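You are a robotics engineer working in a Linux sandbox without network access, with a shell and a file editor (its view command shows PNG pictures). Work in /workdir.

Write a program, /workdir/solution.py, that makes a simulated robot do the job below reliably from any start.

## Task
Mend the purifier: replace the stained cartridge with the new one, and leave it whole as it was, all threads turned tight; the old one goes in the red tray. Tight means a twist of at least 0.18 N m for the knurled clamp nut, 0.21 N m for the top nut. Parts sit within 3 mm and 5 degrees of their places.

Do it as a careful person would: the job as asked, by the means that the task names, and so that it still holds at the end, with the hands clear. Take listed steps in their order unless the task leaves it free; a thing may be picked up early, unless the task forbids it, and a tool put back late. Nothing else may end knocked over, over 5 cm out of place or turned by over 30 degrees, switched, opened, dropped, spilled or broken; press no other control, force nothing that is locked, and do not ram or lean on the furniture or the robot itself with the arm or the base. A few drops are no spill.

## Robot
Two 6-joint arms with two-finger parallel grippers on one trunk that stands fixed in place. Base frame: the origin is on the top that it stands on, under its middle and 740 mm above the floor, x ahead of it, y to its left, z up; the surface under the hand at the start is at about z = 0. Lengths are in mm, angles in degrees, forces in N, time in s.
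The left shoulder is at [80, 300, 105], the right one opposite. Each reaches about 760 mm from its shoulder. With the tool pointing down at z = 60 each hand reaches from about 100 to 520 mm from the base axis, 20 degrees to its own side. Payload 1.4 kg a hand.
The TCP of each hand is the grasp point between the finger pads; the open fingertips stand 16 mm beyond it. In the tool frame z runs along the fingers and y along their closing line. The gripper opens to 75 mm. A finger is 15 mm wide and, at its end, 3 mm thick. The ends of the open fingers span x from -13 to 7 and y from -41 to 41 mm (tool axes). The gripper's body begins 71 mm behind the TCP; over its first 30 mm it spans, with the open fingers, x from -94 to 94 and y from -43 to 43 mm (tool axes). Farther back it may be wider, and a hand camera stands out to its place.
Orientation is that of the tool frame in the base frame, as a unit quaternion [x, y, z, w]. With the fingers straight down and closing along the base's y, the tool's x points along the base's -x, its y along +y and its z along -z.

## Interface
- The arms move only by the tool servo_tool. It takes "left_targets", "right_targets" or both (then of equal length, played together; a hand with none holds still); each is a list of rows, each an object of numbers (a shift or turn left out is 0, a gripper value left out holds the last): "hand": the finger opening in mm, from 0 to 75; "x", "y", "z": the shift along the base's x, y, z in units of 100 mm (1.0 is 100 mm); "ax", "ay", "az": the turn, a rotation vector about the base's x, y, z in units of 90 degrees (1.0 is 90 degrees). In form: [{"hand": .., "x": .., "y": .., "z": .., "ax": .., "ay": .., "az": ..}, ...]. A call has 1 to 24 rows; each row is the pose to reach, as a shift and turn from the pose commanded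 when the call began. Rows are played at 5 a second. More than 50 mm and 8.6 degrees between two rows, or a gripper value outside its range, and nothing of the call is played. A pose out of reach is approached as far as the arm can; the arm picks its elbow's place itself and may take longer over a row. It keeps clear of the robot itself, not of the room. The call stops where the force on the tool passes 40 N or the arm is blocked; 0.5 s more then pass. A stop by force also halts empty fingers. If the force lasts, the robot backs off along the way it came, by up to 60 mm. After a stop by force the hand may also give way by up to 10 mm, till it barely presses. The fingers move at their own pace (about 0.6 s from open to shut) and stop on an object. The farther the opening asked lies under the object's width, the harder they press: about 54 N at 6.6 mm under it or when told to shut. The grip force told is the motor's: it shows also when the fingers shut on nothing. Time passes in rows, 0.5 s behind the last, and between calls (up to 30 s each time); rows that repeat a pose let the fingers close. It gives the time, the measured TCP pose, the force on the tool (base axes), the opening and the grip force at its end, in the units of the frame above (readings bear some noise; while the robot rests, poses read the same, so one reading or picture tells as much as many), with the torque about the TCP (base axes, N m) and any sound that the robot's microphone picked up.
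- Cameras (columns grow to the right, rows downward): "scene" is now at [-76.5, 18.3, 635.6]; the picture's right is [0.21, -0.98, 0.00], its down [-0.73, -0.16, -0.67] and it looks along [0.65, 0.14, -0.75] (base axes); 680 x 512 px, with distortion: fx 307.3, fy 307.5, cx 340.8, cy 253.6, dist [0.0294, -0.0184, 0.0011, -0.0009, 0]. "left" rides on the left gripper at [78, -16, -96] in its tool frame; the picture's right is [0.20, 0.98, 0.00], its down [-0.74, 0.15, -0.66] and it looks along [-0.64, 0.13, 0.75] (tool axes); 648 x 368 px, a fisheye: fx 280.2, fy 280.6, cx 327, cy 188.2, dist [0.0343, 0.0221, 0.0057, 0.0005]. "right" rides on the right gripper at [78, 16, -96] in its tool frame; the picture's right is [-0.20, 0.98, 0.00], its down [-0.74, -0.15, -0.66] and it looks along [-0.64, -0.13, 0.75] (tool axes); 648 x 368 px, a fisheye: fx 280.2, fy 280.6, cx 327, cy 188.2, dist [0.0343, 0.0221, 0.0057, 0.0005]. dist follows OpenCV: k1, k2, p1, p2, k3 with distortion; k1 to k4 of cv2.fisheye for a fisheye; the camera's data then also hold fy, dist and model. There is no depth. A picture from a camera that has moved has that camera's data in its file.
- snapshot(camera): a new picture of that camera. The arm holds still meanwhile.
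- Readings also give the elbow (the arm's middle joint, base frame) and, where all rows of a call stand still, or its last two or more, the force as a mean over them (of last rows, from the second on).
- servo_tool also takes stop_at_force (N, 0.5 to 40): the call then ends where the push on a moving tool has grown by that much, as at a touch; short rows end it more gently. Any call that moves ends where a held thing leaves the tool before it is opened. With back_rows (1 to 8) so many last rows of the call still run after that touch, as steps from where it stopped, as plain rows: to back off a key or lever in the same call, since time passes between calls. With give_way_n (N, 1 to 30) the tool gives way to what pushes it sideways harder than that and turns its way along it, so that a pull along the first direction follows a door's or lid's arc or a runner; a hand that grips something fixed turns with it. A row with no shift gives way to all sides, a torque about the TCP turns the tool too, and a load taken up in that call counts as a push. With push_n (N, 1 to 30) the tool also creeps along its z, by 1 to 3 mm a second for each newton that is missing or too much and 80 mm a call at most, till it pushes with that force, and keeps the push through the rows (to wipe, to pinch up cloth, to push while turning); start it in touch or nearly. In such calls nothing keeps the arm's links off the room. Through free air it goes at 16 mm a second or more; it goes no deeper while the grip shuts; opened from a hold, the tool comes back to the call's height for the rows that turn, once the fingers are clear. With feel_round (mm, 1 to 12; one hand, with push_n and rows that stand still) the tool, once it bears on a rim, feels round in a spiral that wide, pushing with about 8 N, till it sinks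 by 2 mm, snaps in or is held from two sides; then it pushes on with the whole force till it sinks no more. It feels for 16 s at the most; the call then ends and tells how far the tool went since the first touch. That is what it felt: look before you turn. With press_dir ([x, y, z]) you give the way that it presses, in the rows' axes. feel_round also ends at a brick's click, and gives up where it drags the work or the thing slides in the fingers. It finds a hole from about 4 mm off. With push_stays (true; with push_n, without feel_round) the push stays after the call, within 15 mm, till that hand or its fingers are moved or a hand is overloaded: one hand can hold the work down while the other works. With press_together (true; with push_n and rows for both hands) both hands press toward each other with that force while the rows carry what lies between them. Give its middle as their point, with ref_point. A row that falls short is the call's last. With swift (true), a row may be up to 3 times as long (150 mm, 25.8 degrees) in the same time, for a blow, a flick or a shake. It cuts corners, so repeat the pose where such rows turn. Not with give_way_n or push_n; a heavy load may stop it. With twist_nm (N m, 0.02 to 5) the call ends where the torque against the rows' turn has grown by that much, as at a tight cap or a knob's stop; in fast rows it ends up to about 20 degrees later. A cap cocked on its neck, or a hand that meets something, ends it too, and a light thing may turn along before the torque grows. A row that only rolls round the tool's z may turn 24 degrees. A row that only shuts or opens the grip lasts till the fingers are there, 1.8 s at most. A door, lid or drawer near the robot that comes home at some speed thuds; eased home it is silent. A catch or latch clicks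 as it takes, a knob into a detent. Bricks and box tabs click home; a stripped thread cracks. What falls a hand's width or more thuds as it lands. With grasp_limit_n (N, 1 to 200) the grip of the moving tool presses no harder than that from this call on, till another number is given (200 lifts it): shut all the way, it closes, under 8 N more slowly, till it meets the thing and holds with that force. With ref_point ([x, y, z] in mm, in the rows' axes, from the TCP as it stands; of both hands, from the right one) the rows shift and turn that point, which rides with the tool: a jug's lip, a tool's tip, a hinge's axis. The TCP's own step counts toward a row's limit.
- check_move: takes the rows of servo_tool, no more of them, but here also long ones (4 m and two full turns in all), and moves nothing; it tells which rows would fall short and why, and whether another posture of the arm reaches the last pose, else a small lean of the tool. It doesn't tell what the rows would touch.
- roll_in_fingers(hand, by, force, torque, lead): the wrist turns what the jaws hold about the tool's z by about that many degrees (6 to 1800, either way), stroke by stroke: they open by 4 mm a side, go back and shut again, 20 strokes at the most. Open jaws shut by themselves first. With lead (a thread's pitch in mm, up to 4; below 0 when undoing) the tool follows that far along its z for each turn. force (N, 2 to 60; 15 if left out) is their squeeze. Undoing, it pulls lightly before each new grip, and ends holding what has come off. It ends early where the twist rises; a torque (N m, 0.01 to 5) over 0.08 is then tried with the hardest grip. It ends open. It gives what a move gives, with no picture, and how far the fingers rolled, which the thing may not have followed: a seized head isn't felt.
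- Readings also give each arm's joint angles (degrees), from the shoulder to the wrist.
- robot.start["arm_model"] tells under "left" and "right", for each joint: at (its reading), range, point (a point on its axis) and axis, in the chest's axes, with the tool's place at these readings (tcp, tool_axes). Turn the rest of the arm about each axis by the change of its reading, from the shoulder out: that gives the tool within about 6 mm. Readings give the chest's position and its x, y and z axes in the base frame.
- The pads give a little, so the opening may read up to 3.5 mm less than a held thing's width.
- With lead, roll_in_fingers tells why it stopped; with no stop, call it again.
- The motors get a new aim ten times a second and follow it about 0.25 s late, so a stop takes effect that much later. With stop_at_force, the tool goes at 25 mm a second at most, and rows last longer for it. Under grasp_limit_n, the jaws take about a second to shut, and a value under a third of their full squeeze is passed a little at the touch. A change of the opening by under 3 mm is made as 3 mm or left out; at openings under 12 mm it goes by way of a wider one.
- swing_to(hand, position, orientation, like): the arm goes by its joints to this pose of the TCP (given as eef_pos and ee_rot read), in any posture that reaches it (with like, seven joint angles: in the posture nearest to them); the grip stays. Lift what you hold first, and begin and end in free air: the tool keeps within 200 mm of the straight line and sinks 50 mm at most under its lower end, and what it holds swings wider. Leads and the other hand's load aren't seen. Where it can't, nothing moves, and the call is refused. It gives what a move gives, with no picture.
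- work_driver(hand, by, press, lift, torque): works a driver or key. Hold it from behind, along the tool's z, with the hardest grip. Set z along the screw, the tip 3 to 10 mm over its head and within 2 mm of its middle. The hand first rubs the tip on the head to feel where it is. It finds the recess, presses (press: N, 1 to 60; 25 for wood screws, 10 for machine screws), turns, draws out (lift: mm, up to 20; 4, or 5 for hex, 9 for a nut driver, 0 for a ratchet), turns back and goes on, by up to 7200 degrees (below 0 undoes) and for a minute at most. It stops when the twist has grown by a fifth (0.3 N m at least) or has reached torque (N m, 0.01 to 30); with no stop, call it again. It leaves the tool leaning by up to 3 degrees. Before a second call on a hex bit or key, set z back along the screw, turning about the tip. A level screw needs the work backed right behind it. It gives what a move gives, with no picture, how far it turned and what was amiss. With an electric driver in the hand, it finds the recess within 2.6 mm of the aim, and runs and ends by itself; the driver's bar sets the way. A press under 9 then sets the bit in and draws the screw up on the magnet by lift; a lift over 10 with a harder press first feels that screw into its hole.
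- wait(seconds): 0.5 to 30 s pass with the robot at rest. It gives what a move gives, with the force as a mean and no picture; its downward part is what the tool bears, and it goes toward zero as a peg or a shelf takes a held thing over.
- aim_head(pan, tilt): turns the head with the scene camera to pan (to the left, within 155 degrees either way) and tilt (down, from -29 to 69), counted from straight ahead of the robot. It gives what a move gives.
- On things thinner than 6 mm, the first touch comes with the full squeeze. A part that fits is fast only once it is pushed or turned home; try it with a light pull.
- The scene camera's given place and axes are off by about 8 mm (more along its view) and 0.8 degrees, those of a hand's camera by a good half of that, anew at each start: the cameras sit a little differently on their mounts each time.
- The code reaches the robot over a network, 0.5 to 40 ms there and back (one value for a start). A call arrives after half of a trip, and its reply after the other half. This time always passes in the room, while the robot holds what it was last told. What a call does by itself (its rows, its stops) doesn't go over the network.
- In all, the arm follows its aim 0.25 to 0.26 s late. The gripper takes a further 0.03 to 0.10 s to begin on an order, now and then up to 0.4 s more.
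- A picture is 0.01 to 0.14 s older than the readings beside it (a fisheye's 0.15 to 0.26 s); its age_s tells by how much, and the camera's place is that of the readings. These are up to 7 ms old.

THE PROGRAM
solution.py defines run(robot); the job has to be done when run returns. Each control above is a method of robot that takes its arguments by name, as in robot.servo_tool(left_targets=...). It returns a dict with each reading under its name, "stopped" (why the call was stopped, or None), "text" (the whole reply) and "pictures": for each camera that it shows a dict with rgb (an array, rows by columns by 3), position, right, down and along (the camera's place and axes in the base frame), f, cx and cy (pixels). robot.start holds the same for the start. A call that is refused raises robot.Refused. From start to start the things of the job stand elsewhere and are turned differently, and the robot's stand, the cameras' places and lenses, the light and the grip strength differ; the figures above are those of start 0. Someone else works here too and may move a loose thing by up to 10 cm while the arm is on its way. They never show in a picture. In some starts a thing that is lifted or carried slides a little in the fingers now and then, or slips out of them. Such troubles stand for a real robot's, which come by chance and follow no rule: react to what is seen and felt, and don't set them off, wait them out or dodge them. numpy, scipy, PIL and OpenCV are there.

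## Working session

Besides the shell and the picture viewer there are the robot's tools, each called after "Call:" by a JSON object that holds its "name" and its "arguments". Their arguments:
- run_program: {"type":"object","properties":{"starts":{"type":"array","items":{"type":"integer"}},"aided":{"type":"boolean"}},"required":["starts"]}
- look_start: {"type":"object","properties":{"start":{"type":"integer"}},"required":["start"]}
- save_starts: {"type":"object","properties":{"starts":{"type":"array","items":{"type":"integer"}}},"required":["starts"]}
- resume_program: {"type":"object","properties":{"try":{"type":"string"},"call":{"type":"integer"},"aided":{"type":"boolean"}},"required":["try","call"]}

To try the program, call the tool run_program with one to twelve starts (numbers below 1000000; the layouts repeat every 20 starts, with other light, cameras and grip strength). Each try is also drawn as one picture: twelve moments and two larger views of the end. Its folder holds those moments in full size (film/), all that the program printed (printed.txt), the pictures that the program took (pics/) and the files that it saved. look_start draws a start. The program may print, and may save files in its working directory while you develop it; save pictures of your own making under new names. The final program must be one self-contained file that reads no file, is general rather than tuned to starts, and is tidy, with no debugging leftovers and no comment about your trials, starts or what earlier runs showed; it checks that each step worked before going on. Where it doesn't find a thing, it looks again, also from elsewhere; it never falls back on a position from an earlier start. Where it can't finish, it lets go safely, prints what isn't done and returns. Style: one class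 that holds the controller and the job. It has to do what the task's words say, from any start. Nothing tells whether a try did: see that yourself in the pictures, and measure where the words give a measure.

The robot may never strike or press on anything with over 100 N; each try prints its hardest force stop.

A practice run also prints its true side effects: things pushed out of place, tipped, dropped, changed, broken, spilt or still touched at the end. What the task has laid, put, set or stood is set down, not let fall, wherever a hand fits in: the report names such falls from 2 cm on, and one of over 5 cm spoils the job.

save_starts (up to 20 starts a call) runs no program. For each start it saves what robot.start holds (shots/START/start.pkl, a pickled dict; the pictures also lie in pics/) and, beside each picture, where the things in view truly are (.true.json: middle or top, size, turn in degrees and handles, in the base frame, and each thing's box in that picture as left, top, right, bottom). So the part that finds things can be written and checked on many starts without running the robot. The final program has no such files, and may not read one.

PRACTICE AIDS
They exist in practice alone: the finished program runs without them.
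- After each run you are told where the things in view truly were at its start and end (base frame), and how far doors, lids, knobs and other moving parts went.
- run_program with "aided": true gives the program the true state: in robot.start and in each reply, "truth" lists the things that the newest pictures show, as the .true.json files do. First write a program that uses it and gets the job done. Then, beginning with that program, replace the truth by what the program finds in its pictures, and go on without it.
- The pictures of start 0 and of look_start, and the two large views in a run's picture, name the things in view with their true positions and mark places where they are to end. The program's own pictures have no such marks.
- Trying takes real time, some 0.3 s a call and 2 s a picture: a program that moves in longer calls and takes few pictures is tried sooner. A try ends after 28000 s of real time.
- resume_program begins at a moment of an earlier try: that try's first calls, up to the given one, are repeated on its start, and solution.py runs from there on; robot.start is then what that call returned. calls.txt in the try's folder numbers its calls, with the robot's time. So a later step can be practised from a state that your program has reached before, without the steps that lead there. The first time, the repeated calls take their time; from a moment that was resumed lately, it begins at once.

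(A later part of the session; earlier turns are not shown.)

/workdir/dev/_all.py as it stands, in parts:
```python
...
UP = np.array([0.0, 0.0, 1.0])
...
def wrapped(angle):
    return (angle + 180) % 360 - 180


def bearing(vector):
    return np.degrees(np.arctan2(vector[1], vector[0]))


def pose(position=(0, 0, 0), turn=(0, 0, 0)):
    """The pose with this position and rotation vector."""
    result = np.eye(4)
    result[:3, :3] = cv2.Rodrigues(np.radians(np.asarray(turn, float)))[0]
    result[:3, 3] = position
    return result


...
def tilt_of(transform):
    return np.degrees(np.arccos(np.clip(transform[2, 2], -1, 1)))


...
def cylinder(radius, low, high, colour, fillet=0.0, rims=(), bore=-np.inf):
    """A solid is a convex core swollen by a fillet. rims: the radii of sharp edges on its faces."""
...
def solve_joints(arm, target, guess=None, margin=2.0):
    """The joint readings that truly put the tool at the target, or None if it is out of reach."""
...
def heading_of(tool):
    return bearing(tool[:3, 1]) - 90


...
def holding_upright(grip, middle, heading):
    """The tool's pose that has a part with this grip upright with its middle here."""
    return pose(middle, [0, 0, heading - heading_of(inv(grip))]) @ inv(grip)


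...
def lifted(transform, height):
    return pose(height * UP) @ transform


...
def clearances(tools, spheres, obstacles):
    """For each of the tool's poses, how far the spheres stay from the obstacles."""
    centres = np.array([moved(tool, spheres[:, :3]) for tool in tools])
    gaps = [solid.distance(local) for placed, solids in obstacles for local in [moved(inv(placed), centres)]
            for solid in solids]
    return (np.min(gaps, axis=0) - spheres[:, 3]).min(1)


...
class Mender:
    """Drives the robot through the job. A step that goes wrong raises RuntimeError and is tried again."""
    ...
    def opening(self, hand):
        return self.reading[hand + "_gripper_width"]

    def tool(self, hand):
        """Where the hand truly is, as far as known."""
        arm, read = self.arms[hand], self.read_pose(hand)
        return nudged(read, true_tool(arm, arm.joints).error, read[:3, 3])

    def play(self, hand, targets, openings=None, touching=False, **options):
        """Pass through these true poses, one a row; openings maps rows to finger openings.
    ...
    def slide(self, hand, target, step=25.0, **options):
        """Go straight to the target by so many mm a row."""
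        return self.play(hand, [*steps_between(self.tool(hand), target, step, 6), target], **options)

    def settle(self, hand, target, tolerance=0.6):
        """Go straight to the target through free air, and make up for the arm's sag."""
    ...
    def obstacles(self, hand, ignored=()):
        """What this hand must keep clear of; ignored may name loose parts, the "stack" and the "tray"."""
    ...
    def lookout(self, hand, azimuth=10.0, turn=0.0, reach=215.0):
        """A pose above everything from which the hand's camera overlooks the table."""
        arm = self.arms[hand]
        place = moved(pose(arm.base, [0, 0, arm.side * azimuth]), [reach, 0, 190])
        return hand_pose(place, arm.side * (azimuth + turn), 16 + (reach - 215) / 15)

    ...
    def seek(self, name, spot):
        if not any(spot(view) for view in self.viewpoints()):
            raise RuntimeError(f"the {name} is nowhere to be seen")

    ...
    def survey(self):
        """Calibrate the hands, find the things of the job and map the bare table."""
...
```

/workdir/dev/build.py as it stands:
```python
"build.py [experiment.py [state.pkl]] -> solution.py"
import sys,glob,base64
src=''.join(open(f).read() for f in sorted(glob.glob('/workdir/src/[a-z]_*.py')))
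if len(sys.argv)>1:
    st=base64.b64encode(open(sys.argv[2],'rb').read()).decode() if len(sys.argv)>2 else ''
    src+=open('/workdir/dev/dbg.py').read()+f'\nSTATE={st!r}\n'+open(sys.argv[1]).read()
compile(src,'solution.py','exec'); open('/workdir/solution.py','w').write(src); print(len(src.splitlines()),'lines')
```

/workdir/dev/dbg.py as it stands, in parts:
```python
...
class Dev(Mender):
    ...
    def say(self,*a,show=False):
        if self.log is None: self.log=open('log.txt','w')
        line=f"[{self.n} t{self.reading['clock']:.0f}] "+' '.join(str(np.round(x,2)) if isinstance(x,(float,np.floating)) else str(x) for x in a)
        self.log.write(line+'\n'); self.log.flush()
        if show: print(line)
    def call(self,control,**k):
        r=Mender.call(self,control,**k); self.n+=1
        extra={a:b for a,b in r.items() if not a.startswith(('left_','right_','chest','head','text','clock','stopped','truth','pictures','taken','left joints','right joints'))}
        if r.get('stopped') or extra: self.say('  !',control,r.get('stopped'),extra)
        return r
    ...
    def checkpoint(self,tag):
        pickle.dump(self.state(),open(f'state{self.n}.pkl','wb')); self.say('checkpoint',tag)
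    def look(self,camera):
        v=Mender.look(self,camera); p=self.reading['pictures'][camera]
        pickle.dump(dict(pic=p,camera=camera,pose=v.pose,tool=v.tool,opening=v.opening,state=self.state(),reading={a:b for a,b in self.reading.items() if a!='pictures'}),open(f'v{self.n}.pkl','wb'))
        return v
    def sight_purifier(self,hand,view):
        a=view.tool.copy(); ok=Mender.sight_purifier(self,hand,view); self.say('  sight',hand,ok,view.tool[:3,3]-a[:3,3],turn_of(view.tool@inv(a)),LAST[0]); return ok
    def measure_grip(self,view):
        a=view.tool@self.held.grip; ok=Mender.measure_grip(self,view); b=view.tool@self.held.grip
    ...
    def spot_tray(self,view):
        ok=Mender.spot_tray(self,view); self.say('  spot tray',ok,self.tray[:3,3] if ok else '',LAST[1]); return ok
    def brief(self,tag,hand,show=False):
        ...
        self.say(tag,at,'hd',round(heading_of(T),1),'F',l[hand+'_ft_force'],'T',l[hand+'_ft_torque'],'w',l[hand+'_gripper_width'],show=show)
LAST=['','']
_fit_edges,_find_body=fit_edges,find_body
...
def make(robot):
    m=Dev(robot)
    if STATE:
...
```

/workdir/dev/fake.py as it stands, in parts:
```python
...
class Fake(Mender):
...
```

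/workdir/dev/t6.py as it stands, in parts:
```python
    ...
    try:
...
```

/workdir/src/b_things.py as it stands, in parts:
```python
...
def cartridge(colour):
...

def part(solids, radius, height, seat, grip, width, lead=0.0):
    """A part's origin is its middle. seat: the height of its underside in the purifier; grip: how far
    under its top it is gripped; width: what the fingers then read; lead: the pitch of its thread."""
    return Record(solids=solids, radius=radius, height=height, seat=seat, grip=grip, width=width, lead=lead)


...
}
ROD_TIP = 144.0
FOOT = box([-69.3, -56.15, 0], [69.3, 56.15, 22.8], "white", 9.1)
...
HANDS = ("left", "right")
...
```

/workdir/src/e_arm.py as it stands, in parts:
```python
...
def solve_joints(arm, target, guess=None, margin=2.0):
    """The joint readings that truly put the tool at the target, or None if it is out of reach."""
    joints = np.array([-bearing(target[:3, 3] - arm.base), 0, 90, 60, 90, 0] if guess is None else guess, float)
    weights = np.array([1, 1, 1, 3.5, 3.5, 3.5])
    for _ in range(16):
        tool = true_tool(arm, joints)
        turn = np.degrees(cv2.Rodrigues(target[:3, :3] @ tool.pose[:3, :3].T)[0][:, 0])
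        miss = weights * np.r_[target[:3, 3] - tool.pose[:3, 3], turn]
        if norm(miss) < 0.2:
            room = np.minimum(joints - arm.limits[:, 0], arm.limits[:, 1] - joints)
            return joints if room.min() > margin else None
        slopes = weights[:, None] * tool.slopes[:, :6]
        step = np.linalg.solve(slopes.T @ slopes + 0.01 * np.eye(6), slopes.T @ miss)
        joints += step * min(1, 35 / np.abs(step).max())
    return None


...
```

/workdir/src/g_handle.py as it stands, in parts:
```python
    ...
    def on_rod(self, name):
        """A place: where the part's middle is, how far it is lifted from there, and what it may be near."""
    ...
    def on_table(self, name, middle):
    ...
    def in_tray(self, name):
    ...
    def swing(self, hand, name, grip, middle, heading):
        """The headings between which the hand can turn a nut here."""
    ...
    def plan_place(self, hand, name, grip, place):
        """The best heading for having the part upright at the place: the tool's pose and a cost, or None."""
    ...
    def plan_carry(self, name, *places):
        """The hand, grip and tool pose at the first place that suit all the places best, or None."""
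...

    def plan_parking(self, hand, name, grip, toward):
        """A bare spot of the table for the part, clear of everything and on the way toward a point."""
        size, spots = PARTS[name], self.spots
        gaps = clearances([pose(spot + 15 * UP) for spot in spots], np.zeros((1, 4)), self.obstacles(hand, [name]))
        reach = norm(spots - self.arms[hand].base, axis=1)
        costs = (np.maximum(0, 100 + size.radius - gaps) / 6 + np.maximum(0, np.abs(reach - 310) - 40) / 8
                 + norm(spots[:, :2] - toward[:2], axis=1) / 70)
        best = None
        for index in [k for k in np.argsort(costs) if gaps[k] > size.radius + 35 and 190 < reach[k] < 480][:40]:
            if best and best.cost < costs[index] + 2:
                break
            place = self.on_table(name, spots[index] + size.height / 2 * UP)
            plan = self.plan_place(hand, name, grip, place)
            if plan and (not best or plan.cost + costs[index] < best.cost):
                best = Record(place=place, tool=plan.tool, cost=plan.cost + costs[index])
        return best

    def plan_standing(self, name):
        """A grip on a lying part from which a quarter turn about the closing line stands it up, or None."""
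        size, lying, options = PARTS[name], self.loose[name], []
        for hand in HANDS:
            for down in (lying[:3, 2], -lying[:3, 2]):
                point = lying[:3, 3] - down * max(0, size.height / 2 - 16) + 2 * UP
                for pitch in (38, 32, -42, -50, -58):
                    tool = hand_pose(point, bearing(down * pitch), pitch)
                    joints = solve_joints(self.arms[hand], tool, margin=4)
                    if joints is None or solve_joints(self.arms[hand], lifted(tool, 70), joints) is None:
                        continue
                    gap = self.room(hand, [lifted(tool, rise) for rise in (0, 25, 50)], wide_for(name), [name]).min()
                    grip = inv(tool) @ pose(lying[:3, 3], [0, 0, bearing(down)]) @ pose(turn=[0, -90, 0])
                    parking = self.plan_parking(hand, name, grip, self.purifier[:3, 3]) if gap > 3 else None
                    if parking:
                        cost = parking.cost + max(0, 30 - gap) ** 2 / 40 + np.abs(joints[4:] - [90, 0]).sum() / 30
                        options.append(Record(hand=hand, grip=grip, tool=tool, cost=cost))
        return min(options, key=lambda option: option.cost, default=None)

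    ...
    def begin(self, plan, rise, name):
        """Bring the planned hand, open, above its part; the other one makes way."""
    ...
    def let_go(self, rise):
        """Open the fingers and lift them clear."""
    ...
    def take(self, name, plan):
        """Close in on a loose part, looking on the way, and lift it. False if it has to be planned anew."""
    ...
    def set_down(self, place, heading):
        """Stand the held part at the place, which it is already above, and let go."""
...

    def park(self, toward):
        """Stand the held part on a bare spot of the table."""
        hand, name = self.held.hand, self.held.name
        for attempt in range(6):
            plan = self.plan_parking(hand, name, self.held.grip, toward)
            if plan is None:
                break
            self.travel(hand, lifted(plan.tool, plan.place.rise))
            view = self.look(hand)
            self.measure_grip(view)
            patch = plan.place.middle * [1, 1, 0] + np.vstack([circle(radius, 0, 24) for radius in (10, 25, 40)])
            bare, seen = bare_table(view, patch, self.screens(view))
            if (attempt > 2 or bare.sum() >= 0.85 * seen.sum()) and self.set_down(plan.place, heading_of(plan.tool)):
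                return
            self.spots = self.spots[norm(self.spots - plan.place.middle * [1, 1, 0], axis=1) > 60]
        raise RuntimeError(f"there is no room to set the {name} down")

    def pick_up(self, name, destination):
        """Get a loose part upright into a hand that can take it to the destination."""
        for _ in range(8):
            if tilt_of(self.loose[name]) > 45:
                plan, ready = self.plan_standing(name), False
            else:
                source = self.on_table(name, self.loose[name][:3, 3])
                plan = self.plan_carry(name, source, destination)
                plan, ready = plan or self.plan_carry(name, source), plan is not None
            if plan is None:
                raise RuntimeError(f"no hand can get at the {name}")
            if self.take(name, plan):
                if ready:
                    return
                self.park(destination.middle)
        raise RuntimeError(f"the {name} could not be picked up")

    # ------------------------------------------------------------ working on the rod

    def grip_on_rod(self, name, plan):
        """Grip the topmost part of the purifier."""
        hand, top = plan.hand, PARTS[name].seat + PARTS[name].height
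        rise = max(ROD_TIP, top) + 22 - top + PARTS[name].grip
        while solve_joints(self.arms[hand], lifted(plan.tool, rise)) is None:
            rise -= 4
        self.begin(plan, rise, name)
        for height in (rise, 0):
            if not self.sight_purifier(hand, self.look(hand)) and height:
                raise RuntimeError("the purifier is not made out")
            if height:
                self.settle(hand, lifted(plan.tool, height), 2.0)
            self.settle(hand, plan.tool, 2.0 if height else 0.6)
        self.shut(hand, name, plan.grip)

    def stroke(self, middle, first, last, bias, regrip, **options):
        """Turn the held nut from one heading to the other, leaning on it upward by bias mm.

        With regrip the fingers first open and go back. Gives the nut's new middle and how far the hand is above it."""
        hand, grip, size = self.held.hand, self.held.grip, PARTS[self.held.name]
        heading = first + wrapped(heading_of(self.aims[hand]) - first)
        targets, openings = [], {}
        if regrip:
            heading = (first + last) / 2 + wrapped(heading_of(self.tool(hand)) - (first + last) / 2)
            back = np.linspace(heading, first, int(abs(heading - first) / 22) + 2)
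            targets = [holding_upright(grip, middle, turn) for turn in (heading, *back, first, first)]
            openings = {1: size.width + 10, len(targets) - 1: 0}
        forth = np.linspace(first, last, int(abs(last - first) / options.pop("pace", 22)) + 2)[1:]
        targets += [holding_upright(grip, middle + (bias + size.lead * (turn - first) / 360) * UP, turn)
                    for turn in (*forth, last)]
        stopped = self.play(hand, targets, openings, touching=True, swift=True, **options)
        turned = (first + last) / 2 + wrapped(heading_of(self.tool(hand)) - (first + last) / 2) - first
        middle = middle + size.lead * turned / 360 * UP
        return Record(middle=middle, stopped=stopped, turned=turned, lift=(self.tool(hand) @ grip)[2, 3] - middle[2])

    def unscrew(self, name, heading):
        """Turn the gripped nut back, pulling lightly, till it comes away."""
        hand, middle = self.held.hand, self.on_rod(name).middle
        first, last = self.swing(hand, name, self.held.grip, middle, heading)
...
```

View /workdir/start0/pics/000_scene.png

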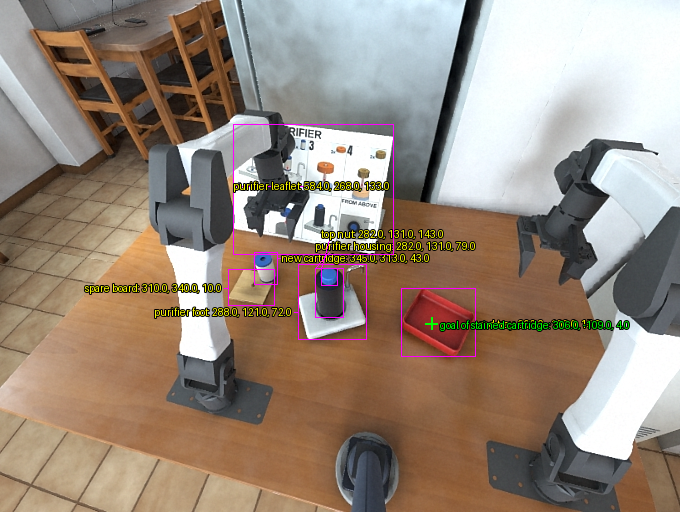

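```bash
cd /workdir; ls; ls runs; ls runs/011_start0 | head -40; cat runs/011_start0/log.txt | head -40; cat dev/x2.py; cat dev/mont.py
```

```text
dev
pics
runs
shots
solution.py
src
start0
002_start1
003_start18
004_start0
005_start8
006_start0
007_start0
008_start0
009_start0
010_start0
011_start0
011_start11
calls.txt
check.pkl
film
film.png
log.txt
pics
printed.txt
solution.py
state27.pkl
v13.pkl
v15.pkl
v17.pkl
v18.pkl
v19.pkl
v21.pkl
v23.pkl
v25.pkl
v27.pkl
v5.pkl
v7.pkl
v9.pkl
[2 t2]   ! servo_tool None {"left joints allow a turn about the tool's z of": [120.0, -120.0]}
[3 t4]   ! servo_tool None {"left joints allow a turn about the tool's z of": [120.0, -120.0]}
[4 t5]   ! servo_tool None {"left joints allow a turn about the tool's z of": [120.0, -120.0]}
[5 t5]   ! snapshot None {'taken': ''}
[6 t6]   ! servo_tool None {"left joints allow a turn about the tool's z of": [120.0, -120.0]}
[7 t6]   ! snapshot None {'taken': ''}
[8 t7]   ! servo_tool None {"left joints allow a turn about the tool's z of": [120.0, -120.0]}
[9 t7]   ! snapshot None {'taken': ''}
[10 t9]   ! servo_tool None {"right joints allow a turn about the tool's z of": [120.0, -120.0]}
[11 t10]   ! servo_tool None {"right joints allow a turn about the tool's z of": [120.0, -120.0]}
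[12 t11]   ! servo_tool None {"right joints allow a turn about the tool's z of": [120.0, -120.0]}
[13 t11]   ! snapshot None {'taken': ''}
[14 t12]   ! servo_tool None {"right joints allow a turn about the tool's z of": [120.0, -120.0]}
[15 t12]   ! snapshot None {'taken': ''}
[16 t13]   ! servo_tool None {"right joints allow a turn about the tool's z of": [120.0, -120.0]}
[17 t13]   ! snapshot None {'taken': ''}
[18 t13]   ! snapshot None {'taken': ''}
[19 t13]   ! snapshot None {'taken': ''}
[20 t17]   ! servo_tool None {"left joints allow a turn about the tool's z of": [100.0, -150.0]}
[21 t17]   ! snapshot None {'taken': ''}
[21 t17]   sight left True [ 7.3 -9.   3.8] [ 1.4  1.5 -3.5] s0.85 n198
[22 t19]   ! servo_tool None {"left joints allow a turn about the tool's z of": [120.0, -130.0]}
[23 t19]   ! snapshot None {'taken': ''}
[23 t19]   sight left False [0. 0. 0.] [ 0. -0.  0.] s0.00 n0
[24 t22]   ! servo_tool None {"right joints allow a turn about the tool's z of": [170.0, -80.0]}
[25 t22]   ! snapshot None {'taken': ''}
[25 t22]   sight right True [  0.1 -14.4   3.4] [ 0.6 -0.3 -1.4] s0.82 n82
[26 t25]   ! servo_tool None {"right joints allow a turn about the tool's z of": [120.0, -130.0]}
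[27 t25]   ! snapshot None {'taken': ''}
[27 t25]   sight right False [0. 0. 0.] [0. 0. 0.] s0.00 n0
[27 t25]   spot tray False  []
[27 t25]   spot tray True [ 311.  -124.7    0. ] ['0.94/0.94', '0.94/0.95']
[27 t25]   spot new cartridge True [351.2 307.2  45.4] [0. 0. 1.] ['0.81/0.93', '0.50/0.46', '0.43/0.46', '0.20/0.26']
[27 t25] checkpoint survey
[27 t25] purifier [287.8 122.4   0. ] tray [ 311.  -124.7    0. ] new [351.2 307.2  45.4] spots 522 wall 44.36
[27 t25] left [-2.   1.7  5.1] [  0.3   0.   -0.3   2.2   0.3  -1.8   0.   -0.2   0.   -0.   -0.5  -0.1  -0.8   0.    0.3   0.    8.  -10.9   1.7  -1.4]
[27 t25] right [-2.3 -0.8  5.3] [ -0.3  -0.2  -0.2  -0.   -0.2   1.   -0.1  -0.1  -0.    0.    0.1  -0.1  -0.3  -0.   -0.    0.    1.  -13.9   0.4  -0.2]
def rob(e,k): return np.sign(e)*np.sqrt(np.log1p((e/k)**2))*k
FOOT=Box([-69.6,-56.3,0],[69.6,56.3,22.8],9.5,'white')
class Y(X):
    def setup(s,h,m,pp,yaw,e):
        s.h=h; s.mt=MOUNT[h][0]+m[:3]; s.mR=Rot.from_rotvec(m[3:],degrees=True)*MOUNT[h][1]
        s.pp=np.array([pp[0],pp[1],0.]); s.Rp=Rot.from_euler('z',yaw,degrees=True); s.e=np.array(e,float)
    def true(s,e=None):
        e=s.e if e is None else e
        return s.pos(s.h)+e[:3], s.rot(s.h)*Rot.from_rotvec(e[3:],degrees=True)
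    def locate(s,shapes,tag=None,reaches=(16,12,8,6,4,3,2)):
        c=Cam(s.snap(s.h,tag)); img=cv2.GaussianBlur(c.rgb.astype(np.float32),(0,0),.5); e0=s.e.copy()
        def setcam(e):
            p,R=s.true(e); p=s.Rp.inv().apply(p-s.pp); R=s.Rp.inv()*R
            c.t=p+R.apply(s.mt); c.R=(R*s.mR).as_matrix(); return p,R
        for reach in reaches:
            p,R=setcam(s.e); o=[]
            for P,T,N,kind in samples(shapes,c.t):
                if kind=='black': k=P[:,2]>34; P,T,N=P[k],T[k],N[k]
                q,n,wt=measure(c,img,P,T,N,kind,reach)
                Q=P[:,None]+unit(c.t-P)[:,None]*np.arange(0,400,2.)[None,:,None]
                wt*=~finger_holds((Q-p)@R.as_matrix(),s.last[s.h+'_gripper_width'],1.5).any(1)
                o.append((P,q,n,wt))
            def res(e):
                setcam(e); return np.concatenate([rob(np.sum((c.proj(P)-q)*n,1),reach/5)*wt/(reach/2) for P,q,n,wt in o]+[(e-e0)/[3,3,3,.7,.7,.7]])
            s.e=least_squares(res,s.e).x
        print('  e',s.e)
    def put(s,G,p,R,**k):
        "move so that tool point G truly lies at p"
        tcp=np.array(p,float)-R.apply(G)
        return s.goto(s.h,tcp-s.e[:3],R*Rot.from_rotvec(s.e[3:],degrees=True).inv(),**k)
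    def at(s,G):
        p,R=s.true(); return p+R.apply(G)
    def turn(s,G,deg,dz=0,hand=None,step=8,**k):
        n=int(np.ceil(abs(deg)/step)); rows=[]
        for i in range(1,n+1):
            row=dict(az=deg*i/n/90,z=dz*i/n/100)
            if hand is not None: row['hand']=hand
            rows.append(row)
        return s.call('servo_tool',**{s.h+'_targets':rows},ref_point=[float(v) for v in s.true()[1].apply(G)],**k)
    def brief(s,tag,G):
        l=s.last;h=s.h
        extra={k:v for k,v in l.items() if not k.startswith(('left_','right_','chest','head','text','clock','stopped','truth','pictures','left joints','right joints'))}
        print(tag,'t',l['clock'],f'({s.wall:.1f})','G',(s.at(G)-s.pp).round(1),'q6',l[h+'_joint angles'][6],'F',l[h+'_ft_force'],'T',l[h+'_ft_torque'],'w',l[h+'_gripper_width'],'g',l[h+'_grip_force'],l['stopped'] or '',extra or '')
G=np.array([-1.5,0,7])
M0=np.array([-1.65,2.81,4.82,-0.07,0.29,0.64])
HOUS=Cyl(29,27,134,0,'black')
def stroke(x,G,back,fwd,dz,wopen,pull=0,pre=0,step=25):
    rows=[]
    def add(a,z,**k): rows.append(dict(az=a/90,z=z/100,**k))
    if pre: add(0,pre)
    if back:
        add(0,pre,hand=wopen)
        n=int(np.ceil(abs(back)/step))
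        for i in range(1,n+1): add(back*i/n,pre)
        add(back,pre)
    add(back,pre,hand=0)
    n=int(np.ceil(abs(fwd)/step))
    for i in range(1,n+1): add(back+fwd*i/n,pre+dz*i/n)
    if pull: add(back+fwd,pre+dz+pull); add(back+fwd,pre+dz+pull)
    return x.call('servo_tool',**{x.h+'_targets':rows},ref_point=[float(v) for v in x.true()[1].apply(G)],swift=True)
def yaw(x): 
    z=x.true()[1].apply([0,1,0]); return np.degrees(np.arctan2(-z[0],z[1]))
import sys,cv2,numpy as np,pickle
def load(f):
    if f.endswith('.pkl'):
        p=pickle.load(open(f,'rb'))['pic']; im=p['rgb'][:,:,::-1]
    else: im=cv2.imread(f)
    if im.shape[0]==368: im=im[::-1,::-1]
    im=im.copy(); cv2.putText(im,f.split('/')[-1],(4,14),0,0.5,(0,255,255),1)
    return im
def mont(ims,cols,scale=1,out='/workdir/pics/a.png'):
    H=max(i.shape[0] for i in ims);W=max(i.shape[1] for i in ims)
    ims=[np.pad(i,((0,H-i.shape[0]),(0,W-i.shape[1]),(0,0))) for i in ims]
    while len(ims)%cols: ims.append(np.zeros_like(ims[0]))
    m=np.vstack([np.hstack(ims[i:i+cols]) for i in range(0,len(ims),cols)])
    if scale!=1: m=cv2.resize(m,None,fx=scale,fy=scale,interpolation=cv2.INTER_AREA if scale<1 else cv2.INTER_CUBIC)
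    cv2.imwrite(out,m)
if __name__=='__main__':
    mont([load(f) for f in sys.argv[3:]],int(sys.argv[1]),float(sys.argv[2]))
```

```bash
cd /workdir/dev; cat > /tmp/d1.py <<'E'
import sys; sys.path.insert(0,'/workdir/dev')
from fake import *
for n in (3,6,11,12,19):
    m=Fake(n); arm=m.arms['right']; toward=m.P[:3,3]-arm.base
    T=m.lookout('right', arm.side*bearing(toward),0,np.clip(norm(toward)-110,215,330))
    print(n,toward,bearing(toward),norm(toward),solve_joints(arm,T,margin=-100),T[:3,3])
print(arm.limits, arm.rest)
E
python /tmp/d1.py
```

```text
3 [133.  401.1   0. ] 71.65509161554866 422.57568552863995 None [157.1   -7.27 195.89]
6 [131. 413.   0.] 72.4014265025004 433.27820162108316 None [156.49   4.2  195.84]
11 [ 79. 395.   0.] 78.69006752597979 402.82254157383 None [116.66 -16.72 195.98]
12 [124.  377.9   0. ] 71.83382959755683 397.7240374933353 None [148.49 -30.22 196.01]
19 [149.  352.9   0. ] 67.10975454998587 383.06580374656255 [-112.89  -72.41   86.81  185.48   89.99 -179.99] [164.74 -51.83 196.07]
[[-148.  173.]
 [ -88.  118.]
 [   2.  175.]
 [ -88.   88.]
 [   2.  178.]
 [-118.  118.]] [ 0.41 26.25 73.35 81.98 89.82  0.31]
```

```bash
cd /workdir/dev; cat > /tmp/d1.py <<'E'
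import sys; sys.path.insert(0,'/workdir/dev')
from fake import *
m=Fake(3)
for h,arm in m.arms.items():
    print(h); print(arm.axes, arm.points, arm.limits)
    for az in (-60,-30,30,60):
        T=m.lookout(h,az); print(az,bearing(T[:3,3]-arm.base),solve_joints(arm,T,margin=-100))
E
python /tmp/d1.py
```

```text
left
[[ 0.    0.   -1.  ]
 [ 0.01  1.    0.  ]
 [ 0.01  1.    0.  ]
 [ 0.01  1.    0.  ]
 [ 1.   -0.01 -0.02]
 [ 0.02  0.    1.  ]] [[ 60.  299.9  64.1]
 [ 80.  299.7 105. ]
 [194.7 298.9 342.8]
 [446.7 297.2 353.3]
 [484.4 296.9 278.4]
 [444.1 297.1 244. ]] [[-148.  173.]
 [ -88.  118.]
 [   2.  175.]
 [ -88.   88.]
 [   2.  178.]
 [-118.  118.]]
-60 -59.99999999999999 [ 60.   -15.7  100.9   78.79  90.    -0.01]
-30 -29.999999999999996 [ 30.   -15.7  100.9   78.79  90.    -0.01]
30 29.999999999999993 [-30.   -15.7  100.9   78.79  90.    -0.01]
60 59.99999999999999 [-60.   -15.7  100.9   78.79  90.    -0.01]
right
[[ 0.    0.    1.  ]
 [-0.01  1.    0.  ]
 [-0.01  1.    0.  ]
 [-0.01  1.    0.  ]
 [-1.   -0.01  0.03]
 [-0.03  0.   -1.  ]] [[  60.  -300.1   64.1]
 [  80.  -299.9  105. ]
 [ 197.5 -299.2  341.4]
 [ 449.1 -297.6  360.1]
 [ 486.1 -297.4  284.8]
 [ 445.5 -297.6  250.8]] [[-148.  173.]
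 [ -88.  118.]
 [   2.  175.]
 [ -88.   88.]
 [   2.  178.]
 [-118.  118.]]
-60 59.99999999999999 [ 59.99 -15.7  100.94  78.76  90.    -0.  ]
-30 29.999999999999996 [ 29.99 -15.7  100.92  78.79  90.    -0.  ]
30 -29.999999999999993 [-30.   -15.7  100.92  78.79  90.01   0.  ]
60 -59.99999999999999 [-60.   -15.7  100.94  78.76  90.     0.  ]
```

```bash
cd /workdir/src; python - <<'E'
import re
p='e_arm.py'; s=open(p).read()
s=s.replace("""    joints = np.array([-bearing(target[:3, 3] - arm.base), 0, 90, 60, 90, 0] if guess is None else guess, float)
""","""    facing = -arm.side * bearing(target[:3, 3] - arm.base)
    joints = np.array([facing, 0, 90, 60, 90, 0] if guess is None else guess, float)
""")
open(p,'w').write(s)
E
cd ../dev; python t6.py 2>&1 | cut -c1-330
```

```text
0 top:l20/0 sw160 @159,4 hou:l26/0 @276,457 cla:l20/0 sw160 @396,419 dis:l20/0 @141,497 old:l14/0 True True (np.float64(13.3), 5, 32, 13) 3s
1 new:l-42/99 @275,473 top:r20/0 sw160 @377,-182 hou:r26/0 @416,-300 cla:r20/0 sw160 @139,56 dis:r20/0 @376,-419 old:r20/15 True False (np.float64(13.3), 7, 32, 13) 5s
2 top:l20/0 sw160 @317,418 hou:l26/-15 @197,496 cla:l20/0 sw160 @396,379 dis:l20/-15 @120,-96 old:l32/-31 True True (np.float64(13.2), 10, 29, 13) 4s
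3 new:l38/8 @341,333 top:l20/0 sw160 @377,142 hou:l26/0 @277,477 cla:l20/0 sw160 @140,-76 dis:l20/-0 @339,44 old:l32/15 True True (np.float64(13.2), 2, 27, 13) 6s
4 top:r20/0 sw128 @178,-63 hou:r32/-30 @159,75 cla:r20/0 sw160 @257,-123 dis:r20/-30 @317,-182 old:r26/-45 True True (np.float64(13.3), 5, 32, 13) 4s
5 top:l20/0 sw144 @178,43 hou:l26/0 @197,496 cla:l20/0 sw160 @376,300 dis:l20/0 @258,23 old:l20/0 True True (np.float64(13.3), 5, 32, 13) 2s
6 top:l20/0 sw144 @257,477 hou:l26/0 @296,241 cla:l20/0 sw160 @139,-36 dis:l20/0 @316,401 old:l20/30 True True (np.float64(12.3), 7, 14, 18) 3s
7 top:r20/0 sw128 @159,36 hou:r26/0 @376,-418 cla:r20/0 sw160 @376,-201 dis:l20/0 @336,359 old:r20/15 True True (np.float64(13.3), 5, 32, 13) 4s
8 new:l-42/-96 @194,66 top:l20/0 sw144 @257,497 hou:l26/0 @396,438 cla:l20/0 sw160 @140,-36 dis:l20/0 @259,144 old:l20/-15 True True (np.float64(13.2), 2, 29, 13) 6s
9 top:r20/0 sw112 @396,-221 hou:l26/0 @277,477 cla:r20/0 sw112 @396,-359 dis:l20/0 @297,62 old:r20/0 True True (np.float64(13.3), 5, 102, 13) 4s
10 top:l20/0 sw128 @178,63 hou:l26/0 @356,478 cla:l20/0 sw160 @257,123 dis:l20/0 @218,497 old:l20/-15 True True (np.float64(13.2), 0, 96, 13) 4s
11 top:l20/0 sw136 @297,162 hou:l26/15 @296,438 cla:l20/0 sw144 @356,240 dis:l20/15 @338,63 old:r26/45 True False (np.float64(3.0), 0, 94, 3) 3s
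12 new:l-42/107 @275,473 top:l20/0 sw136 @357,122 hou:l26/0 @356,320 cla:l20/0 sw136 @139,-76 dis:l20/0 @141,497 old:l26/46 True True (np.float64(13.3), 7, 32, 13) 6s
13 new:l38/24 @284,455 top:r20/-0 sw144 @376,-419 hou:r26/-0 @140,36 cla:r20/-0 sw160 @416,-241 dis:r20/0 @377,-162 old:r20/0 True False (np.float64(13.3), 7, 27, 13) 6s
14 new:l38/24 @225,84 top:r20/0 sw144 @416,-260 hou:r26/0 @158,-44 cla:r20/0 sw160 @396,-419 dis:r20/0 @376,-340 old:r20/15 True True (np.float64(13.3), 7, 32, 13) 6s
15 top:r20/0 sw144 @396,-379 hou:r26/0 @159,36 cla:r20/0 sw160 @416,-260 dis:r20/0 @396,-181 old:r20/15 True True (np.float64(13.3), 5, 32, 13) 4s
16 top:r20/0 sw128 @376,-300 hou:l26/-0 @316,418 cla:r20/0 sw128 @396,-419 dis:l20/0 @277,22 old:r20/-15 True True (np.float64(13.3), 5, 102, 13) 4s
17 FAIL AttributeError("'NoneType' object has no attribute 'hand'")    ~~~~~~^^^^^^^^^^^^^^^^^^^^^^^^^^^^^^^^^^^^^^^^^^^^^^^^^^ (np.float64(73.8), 0, 79, 75) 0s
18 top:l20/0 sw144 @356,320 hou:l26/0 @276,457 cla:l20/0 sw160 @140,-36 dis:l20/0 @139,44 old:r26/45 True True (np.float64(13.3), 5, 32, 13) 4s
19 top:l20/0 sw160 @336,359 hou:l26/0 @257,497 cla:l20/0 sw160 @377,82 dis:l20/0 @416,300 old:r20/30 True True (np.float64(13.3), 5, 32, 13) 3s
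```

```bash
cd /workdir/src; python - <<'E'
p='g_handle.py'; s=open(p).read()
# parking with a fetcher
old=s[s.index("    def plan_parking("):s.index("    def plan_standing(")]
new='''    def plan_parking(self, hand, name, grip, fetcher):
        """A bare spot of the table for the part, clear of everything and handy for the hand that fetches it."""
        size, spots = PARTS[name], self.spots
        gaps = clearances([pose(spot + 15 * UP) for spot in spots], np.zeros((1, 4)), self.obstacles(hand, [name]))
        reach = {side: norm(spots - self.arms[side].base, axis=1) for side in (hand, fetcher)}
        costs = np.maximum(0, 100 + size.radius - gaps) / 6 + norm(spots - self.purifier[:3, 3], axis=1) / 70
        costs += sum(np.maximum(0, np.abs(distance - 310) - 40) / 8 for distance in reach.values())
        usable = (gaps > size.radius + 35) & (reach[hand] > 190) & (reach[hand] < 480)
        best = None
        for index in [k for k in np.argsort(costs) if usable[k]][:40]:
            if best and best.cost < costs[index] + 2:
                break
            place = self.on_table(name, spots[index] + size.height / 2 * UP)
            plan = self.plan_place(hand, name, grip, place)
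            if plan and (not best or plan.cost + costs[index] < best.cost):
                best = Record(place=place, tool=plan.tool, cost=plan.cost + costs[index])
        return best

'''
s=s.replace(old,new)
s=s.replace("def plan_standing(self, name):","def plan_standing(self, name, fetcher):").replace("self.plan_parking(hand, name, grip, self.purifier[:3, 3])","self.plan_parking(hand, name, grip, fetcher)")
s=s.replace('''    def park(self, toward):
        """Stand the held part on a bare spot of the table."""''','''    def park(self, fetcher=None):
        """Stand the held part on a bare spot of the table."""''').replace("self.plan_parking(hand, name, self.held.grip, toward)","self.plan_parking(hand, name, self.held.grip, fetcher or hand)")
old=s[s.index("    def pick_up("):]
new='''    def hand_for(self, name, place):
        plan = self.plan_carry(name, place)
        if plan is None:
            raise RuntimeError(f"no hand can take the {name} to its place")
        return plan.hand

    def stand_up(self, name, fetcher):
        """Stand a lying part on its end."""
        for _ in range(6):
            if tilt_of(self.loose[name]) < 45:
                return
            plan = self.plan_standing(name, fetcher)
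            if plan is None:
                raise RuntimeError(f"no hand can get at the {name}")
            if self.take(name, plan):
                self.park(fetcher)
        raise RuntimeError(f"the {name} could not be stood up")

    def pick_up(self, name, destination):
        """Get a loose part upright into a hand that can take it to the destination."""
        for _ in range(8):
            if tilt_of(self.loose[name]) > 45:
                self.stand_up(name, self.hand_for(name, destination))
            source = self.on_table(name, self.loose[name][:3, 3])
            direct = self.plan_carry(name, source, destination)
            plan = direct or self.plan_carry(name, source)
            if plan is None:
                raise RuntimeError(f"no hand can get at the {name}")
            if self.take(name, plan):
                if direct:
                    return
                self.park(self.hand_for(name, destination))
        raise RuntimeError(f"the {name} could not be picked up")

    def discard(self):
        """Stand the held part in the red tray, or park it for a hand that can."""
        hand, name = self.held.hand, self.held.name
        for _ in range(4):
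            place = self.in_tray(name)
            plan = self.plan_place(hand, name, self.held.grip, place)
            if plan is None:
                return self.park(self.hand_for(name, place))
            self.travel(hand, lifted(plan.tool, place.rise))
            view = self.look(hand)
            self.measure_grip(view)
            if not self.spot_tray(view):
                self.seek("red tray", self.spot_tray)
            elif norm(self.in_tray(name).middle - place.middle) < 25:
                if self.set_down(self.in_tray(name), heading_of(plan.tool)):
                    return None
        raise RuntimeError(f"the {name} could not be set in the tray")
'''
s=s.replace(old,new); open(p,'w').write(s)
open('h_rod.py','w').write('''
    # ------------------------------------------------------------ working on the rod

    def on_axis(self, underside, heading):
        """The tool's pose that has the held part upright on the rod's axis with its underside at this height."""
        middle = self.purifier[:3, 3] + (underside + PARTS[self.held.name].height / 2) * UP
        return holding_upright(self.held.grip, middle, heading)

    def underside(self):
        return (self.tool(self.held.hand) @ self.held.grip)[2, 3] - PARTS[self.held.name].height / 2

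    def grip_on_rod(self, name, plan):
        """Grip the topmost part of the purifier."""
        hand, top = plan.hand, PARTS[name].seat + PARTS[name].height
        rise = max(ROD_TIP, top) + 22 - top + PARTS[name].grip
        while solve_joints(self.arms[hand], lifted(plan.tool, rise)) is None:
            rise -= 4
        self.begin(plan, rise, name)
        for height in (rise, 0):
            if not self.sight_purifier(hand, self.look(hand)) and height:
                raise RuntimeError("the purifier is not made out")
            if height:
                self.settle(hand, lifted(plan.tool, height), 2.0)
            self.settle(hand, plan.tool, 2.0 if height else 0.6)
        self.shut(hand, name, plan.grip)

    def turn(self, nut, heading, bias=0.0, pace=22.0, **options):
        """Turn the gripped nut till the hand has this heading, leaning on it upward by bias mm."""
        hand, lead = self.held.hand, PARTS[self.held.name].lead / 360
        turns = np.linspace(0, heading - nut.heading, int(abs(heading - nut.heading) / pace) + 2)[1:]
        targets = [self.on_axis(nut.height + bias + lead * turn, nut.heading + turn) for turn in (*turns, turns[-1])]
        stopped = self.play(hand, targets, touching=True, swift=pace > 8, **options)
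        turned = turns[-1] / 2 + wrapped(heading_of(self.tool(hand)) - nut.heading - turns[-1] / 2)
        nut.heading, nut.height, nut.turned = nut.heading + turned, nut.height + lead * turned, nut.turned + turned
        return stopped

    def regrip(self, nut, heading):
        """Open the fingers round the nut, swing to this heading and grip it again."""
        hand, size = self.held.hand, PARTS[self.held.name]
        back = np.linspace(nut.heading, heading, int(abs(heading - nut.heading) / 22) + 2)
        targets = [self.on_axis(nut.height, turn) for turn in (nut.heading, *back, heading, heading)]
        self.play(hand, targets, {1: size.width + 10, len(targets) - 1: 0}, touching=True, swift=True)
        nut.heading = heading
        if abs(self.opening(hand) - size.width) > 4:
            raise RuntimeError(f"the fingers lost the {self.held.name}")

    def start_turning(self, heading):
        """The state of the gripped nut, with the headings between which the hand can turn it."""
        held = self.held
        first, last = self.swing(held.hand, held.name, held.grip, self.on_rod(held.name).middle, heading)
        return Record(heading=heading, height=self.underside(), turned=0.0, first=first, last=last)

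    def unscrew(self, heading):
        """Turn the gripped nut back, pulling lightly, till it comes away."""
        nut = self.start_turning(heading)
        for stroke in range(45):
            if stroke:
                self.regrip(nut, nut.first)
            self.turn(nut, nut.last, 8)
            if self.underside() > nut.height + 4.5:
                back = np.linspace(nut.heading, heading, int(abs(heading - nut.heading) / 7) + 2)
                self.play(self.held.hand, [self.on_axis(nut.height + 9, turn) for turn in back], touching=True)
                return
        raise RuntimeError(f"the {self.held.name} doesn't come off")

    def pull_off(self, name, *destinations):
        """Get the topmost part off the rod and into a hand, if possible one that reaches the destinations."""
        place = self.on_rod(name)
        plan = self.plan_carry(name, place, *destinations) or self.plan_carry(name, place)
        if plan is None:
            raise RuntimeError(f"no hand can get at the {name}")
        self.grip_on_rod(name, plan)
        if PARTS[name].lead:
            self.unscrew(heading_of(plan.tool))
        self.stack.remove(name)
        if self.slide(plan.hand, lifted(plan.tool, place.rise), 12, touching=True):
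            raise RuntimeError(f"the {name} sticks")
        self.measure_grip(self.look(plan.hand))

    def align(self, height, heading):
        """Bring the held part onto the rod's axis with its underside at this height."""
        hand = self.held.hand
        for _ in range(4):
            view = self.look(hand)
            self.measure_grip(view)
            self.sight_purifier(hand, view)
            target = self.on_axis(height, heading)
            miss = (self.tool(hand) @ self.held.grip - target @ self.held.grip)[:3, 3]
            self.settle(hand, target, 0.4)
            if norm(miss[:2]) < 0.8 and abs(miss[2]) < 2:
                break

    def sink(self, height, heading, step=3.0):
        """Lower the held part along the rod toward this height; whether it follows."""
        self.slide(self.held.hand, self.on_axis(height, heading), step, touching=True)
        return self.underside() < height + 3.5

    def thread_on(self, name, heading):
        """Lower the held part over the rod as far as it goes."""
        for gate in PARTS[name].gates:
            if self.underside() > gate + 20:
                self.sink(gate + 12, heading, 10)
            for attempt in range(5):
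                self.align(gate + 4, heading)
                if self.sink(gate - 7, heading):
                    break
                self.slide(self.held.hand, self.on_axis(gate + 5, heading), touching=True)
            else:
                raise RuntimeError(f"the {name} doesn't go on the rod")

    def screw_on(self, heading):
        """Run the held nut down its thread and tighten it."""
        nut, size = self.start_turning(heading), PARTS[self.held.name]
        for stroke in range(45):
            if stroke:
                self.regrip(nut, nut.last)
            near = nut.turned < -4.6 * 360
            if self.turn(nut, nut.first, -3, 5 if near else 22, twist_nm=0.3):
                return
        raise RuntimeError(f"the {self.held.name} doesn't get tight")

    def put_on(self, name):
        """Put a loose part on the rod; a nut is screwed tight."""
        size, place = PARTS[name], self.on_rod(name)
        self.pick_up(name, place)
        hand = self.held.hand
        plan = self.plan_place(hand, name, self.held.grip, place)
        if plan is None:
            return self.park(self.hand_for(name, place))
        heading = heading_of(plan.tool)
        self.travel(hand, lifted(plan.tool, place.rise))
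        self.thread_on(name, heading)
        rest = size.seat + 6 * size.lead
        self.sink(rest + 6, heading, 8)
        if abs(self.press_down(hand, self.on_axis(rest, heading), 8)) > 3:
            raise RuntimeError(f"the {name} doesn't reach its seat")
        if size.lead:
            self.screw_on(heading)
        self.stack.append(name)
        self.let_go(max(ROD_TIP, size.seat + size.height) + 22 - size.seat - size.height + size.grip)
''')
p='b_things.py'; s=open(p).read()
old=s[s.index("def part("):s.index("ROD_TIP = ")]
new='''def part(solids, radius, height, seat, grip, width, gates, lead=0.0):
    """A part's origin is its middle. seat: the height of its underside in the purifier; grip: how far
    under its top it is gripped; width: what the fingers then read; gates: the heights of its underside
    where it may catch on the way down the rod; lead: the pitch of its thread."""
    return Record(solids=solids, radius=radius, height=height, seat=seat, grip=grip, width=width, gates=gates,
                  lead=lead)


PARTS = {
    "top nut": part([cylinder(16.45, -9, 9, "blue", 1.5)], 16, 18, 134, 4.5, 30.5, [144], lead=1.0),
    "housing": part([cylinder(29, -55, 55, "black", rims=(4, 29))], 29, 110, 24, 18, 57, [144, 38]),
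    "clamp nut": part([cylinder(13.15, -7, 7, "brass", rims=(4.2, 13.15))], 13, 14, 106, 2, 24, [144], lead=1.25),
    "disc": part([cylinder(20.1, -6.3, 6, "orange", rims=(4.7, 20.1))], 20, 12, 94, 0, 36.5, [144]),
    "old cartridge": part(cartridge("table"), 21, 70, 24, 14, 38, [144, 31]),
    "new cartridge": part(cartridge("white"), 21, 70, 24, 14, 38, [144, 31]),
}
'''
open(p,'w').write(s.replace(old,new))
E
cd ../dev; python - <<'E'
s=open('dbg.py').read()
s=s.replace('''LAST=['','']''','''    def turn(self,nut,heading,*a,**k):
        r=Mender.turn(self,nut,heading,*a,**k); self.brief(f'  turn {nut.turned:.0f} h{nut.height:.1f} {a} {r}',self.held.hand); return r
    def regrip(self,nut,heading):
        try: Mender.regrip(self,nut,heading)
        finally: self.brief('  regrip',self.held.hand)
    def sink(self,height,heading,*a):
        r=Mender.sink(self,height,heading,*a); self.brief(f'  sink {height} {r}',self.held.hand); return r
    def align(self,height,heading):
        Mender.align(self,height,heading); self.brief(f'  aligned {height}',self.held.hand)
    def press_down(self,hand,*a):
        r=Mender.press_down(self,hand,*a); self.brief(f'  press {r:.1f}',hand); return r
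    def shut(self,hand,name,grip):
        self.brief('  before shut '+name,hand); Mender.shut(self,hand,name,grip); self.brief('  shut',hand)
    def travel(self,hand,goal,opening=None):
        Mender.travel(self,hand,goal,opening); T=self.tool(hand); self.say('  travel',hand,goal[:3,3],'hd',round(heading_of(T)),'pitch',round(np.degrees(np.arcsin(-T[2,0]))),'miss',T[:3,3]-goal[:3,3],'w',self.opening(hand))
LAST=['','']''')
s=s.replace("""'taken','left joints','right joints'))}""","""'taken','left joints','right joints'))}""")
open('dbg.py','w').write(s)
E
cat > r2.py <<'E'
import traceback
def run(robot):
    m=make(robot); t=time.time()
    try:
        if m.purifier is None:
            m.survey(); m.checkpoint('survey')
        m.stand_up("new cartridge", m.hand_for("new cartridge", m.on_rod("new cartridge")))
        while "old cartridge" in m.stack:
            name=m.stack[-1]
            if name=="old cartridge":
                m.pull_off(name,m.in_tray(name)); m.checkpoint('off '+name); m.discard()
                if norm(m.loose[name][:2,3]-m.tray[:2,3])>40: m.pick_up(name,m.in_tray(name)); m.discard()
            else: m.pull_off(name); m.checkpoint('off '+name); m.park()
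            m.checkpoint('parked '+name); m.say('parked',name,m.loose[name][:3,3],f'wall {time.time()-t:.0f}',show=True)
        for name in ["new cartridge","disc","clamp nut","housing","top nut"][len(m.stack):]:
            m.put_on(name); m.checkpoint('on '+name); m.say('on',name,f'wall {time.time()-t:.0f}',show=True)
        for h in HANDS: m.rest(h)
        m.look('scene')
    except Exception:
        m.say(traceback.format_exc()[-700:],show=True)
E
python build.py r2.py; grep -n "joints allow" dbg.py | head -2
```

```text
1465 lines
```

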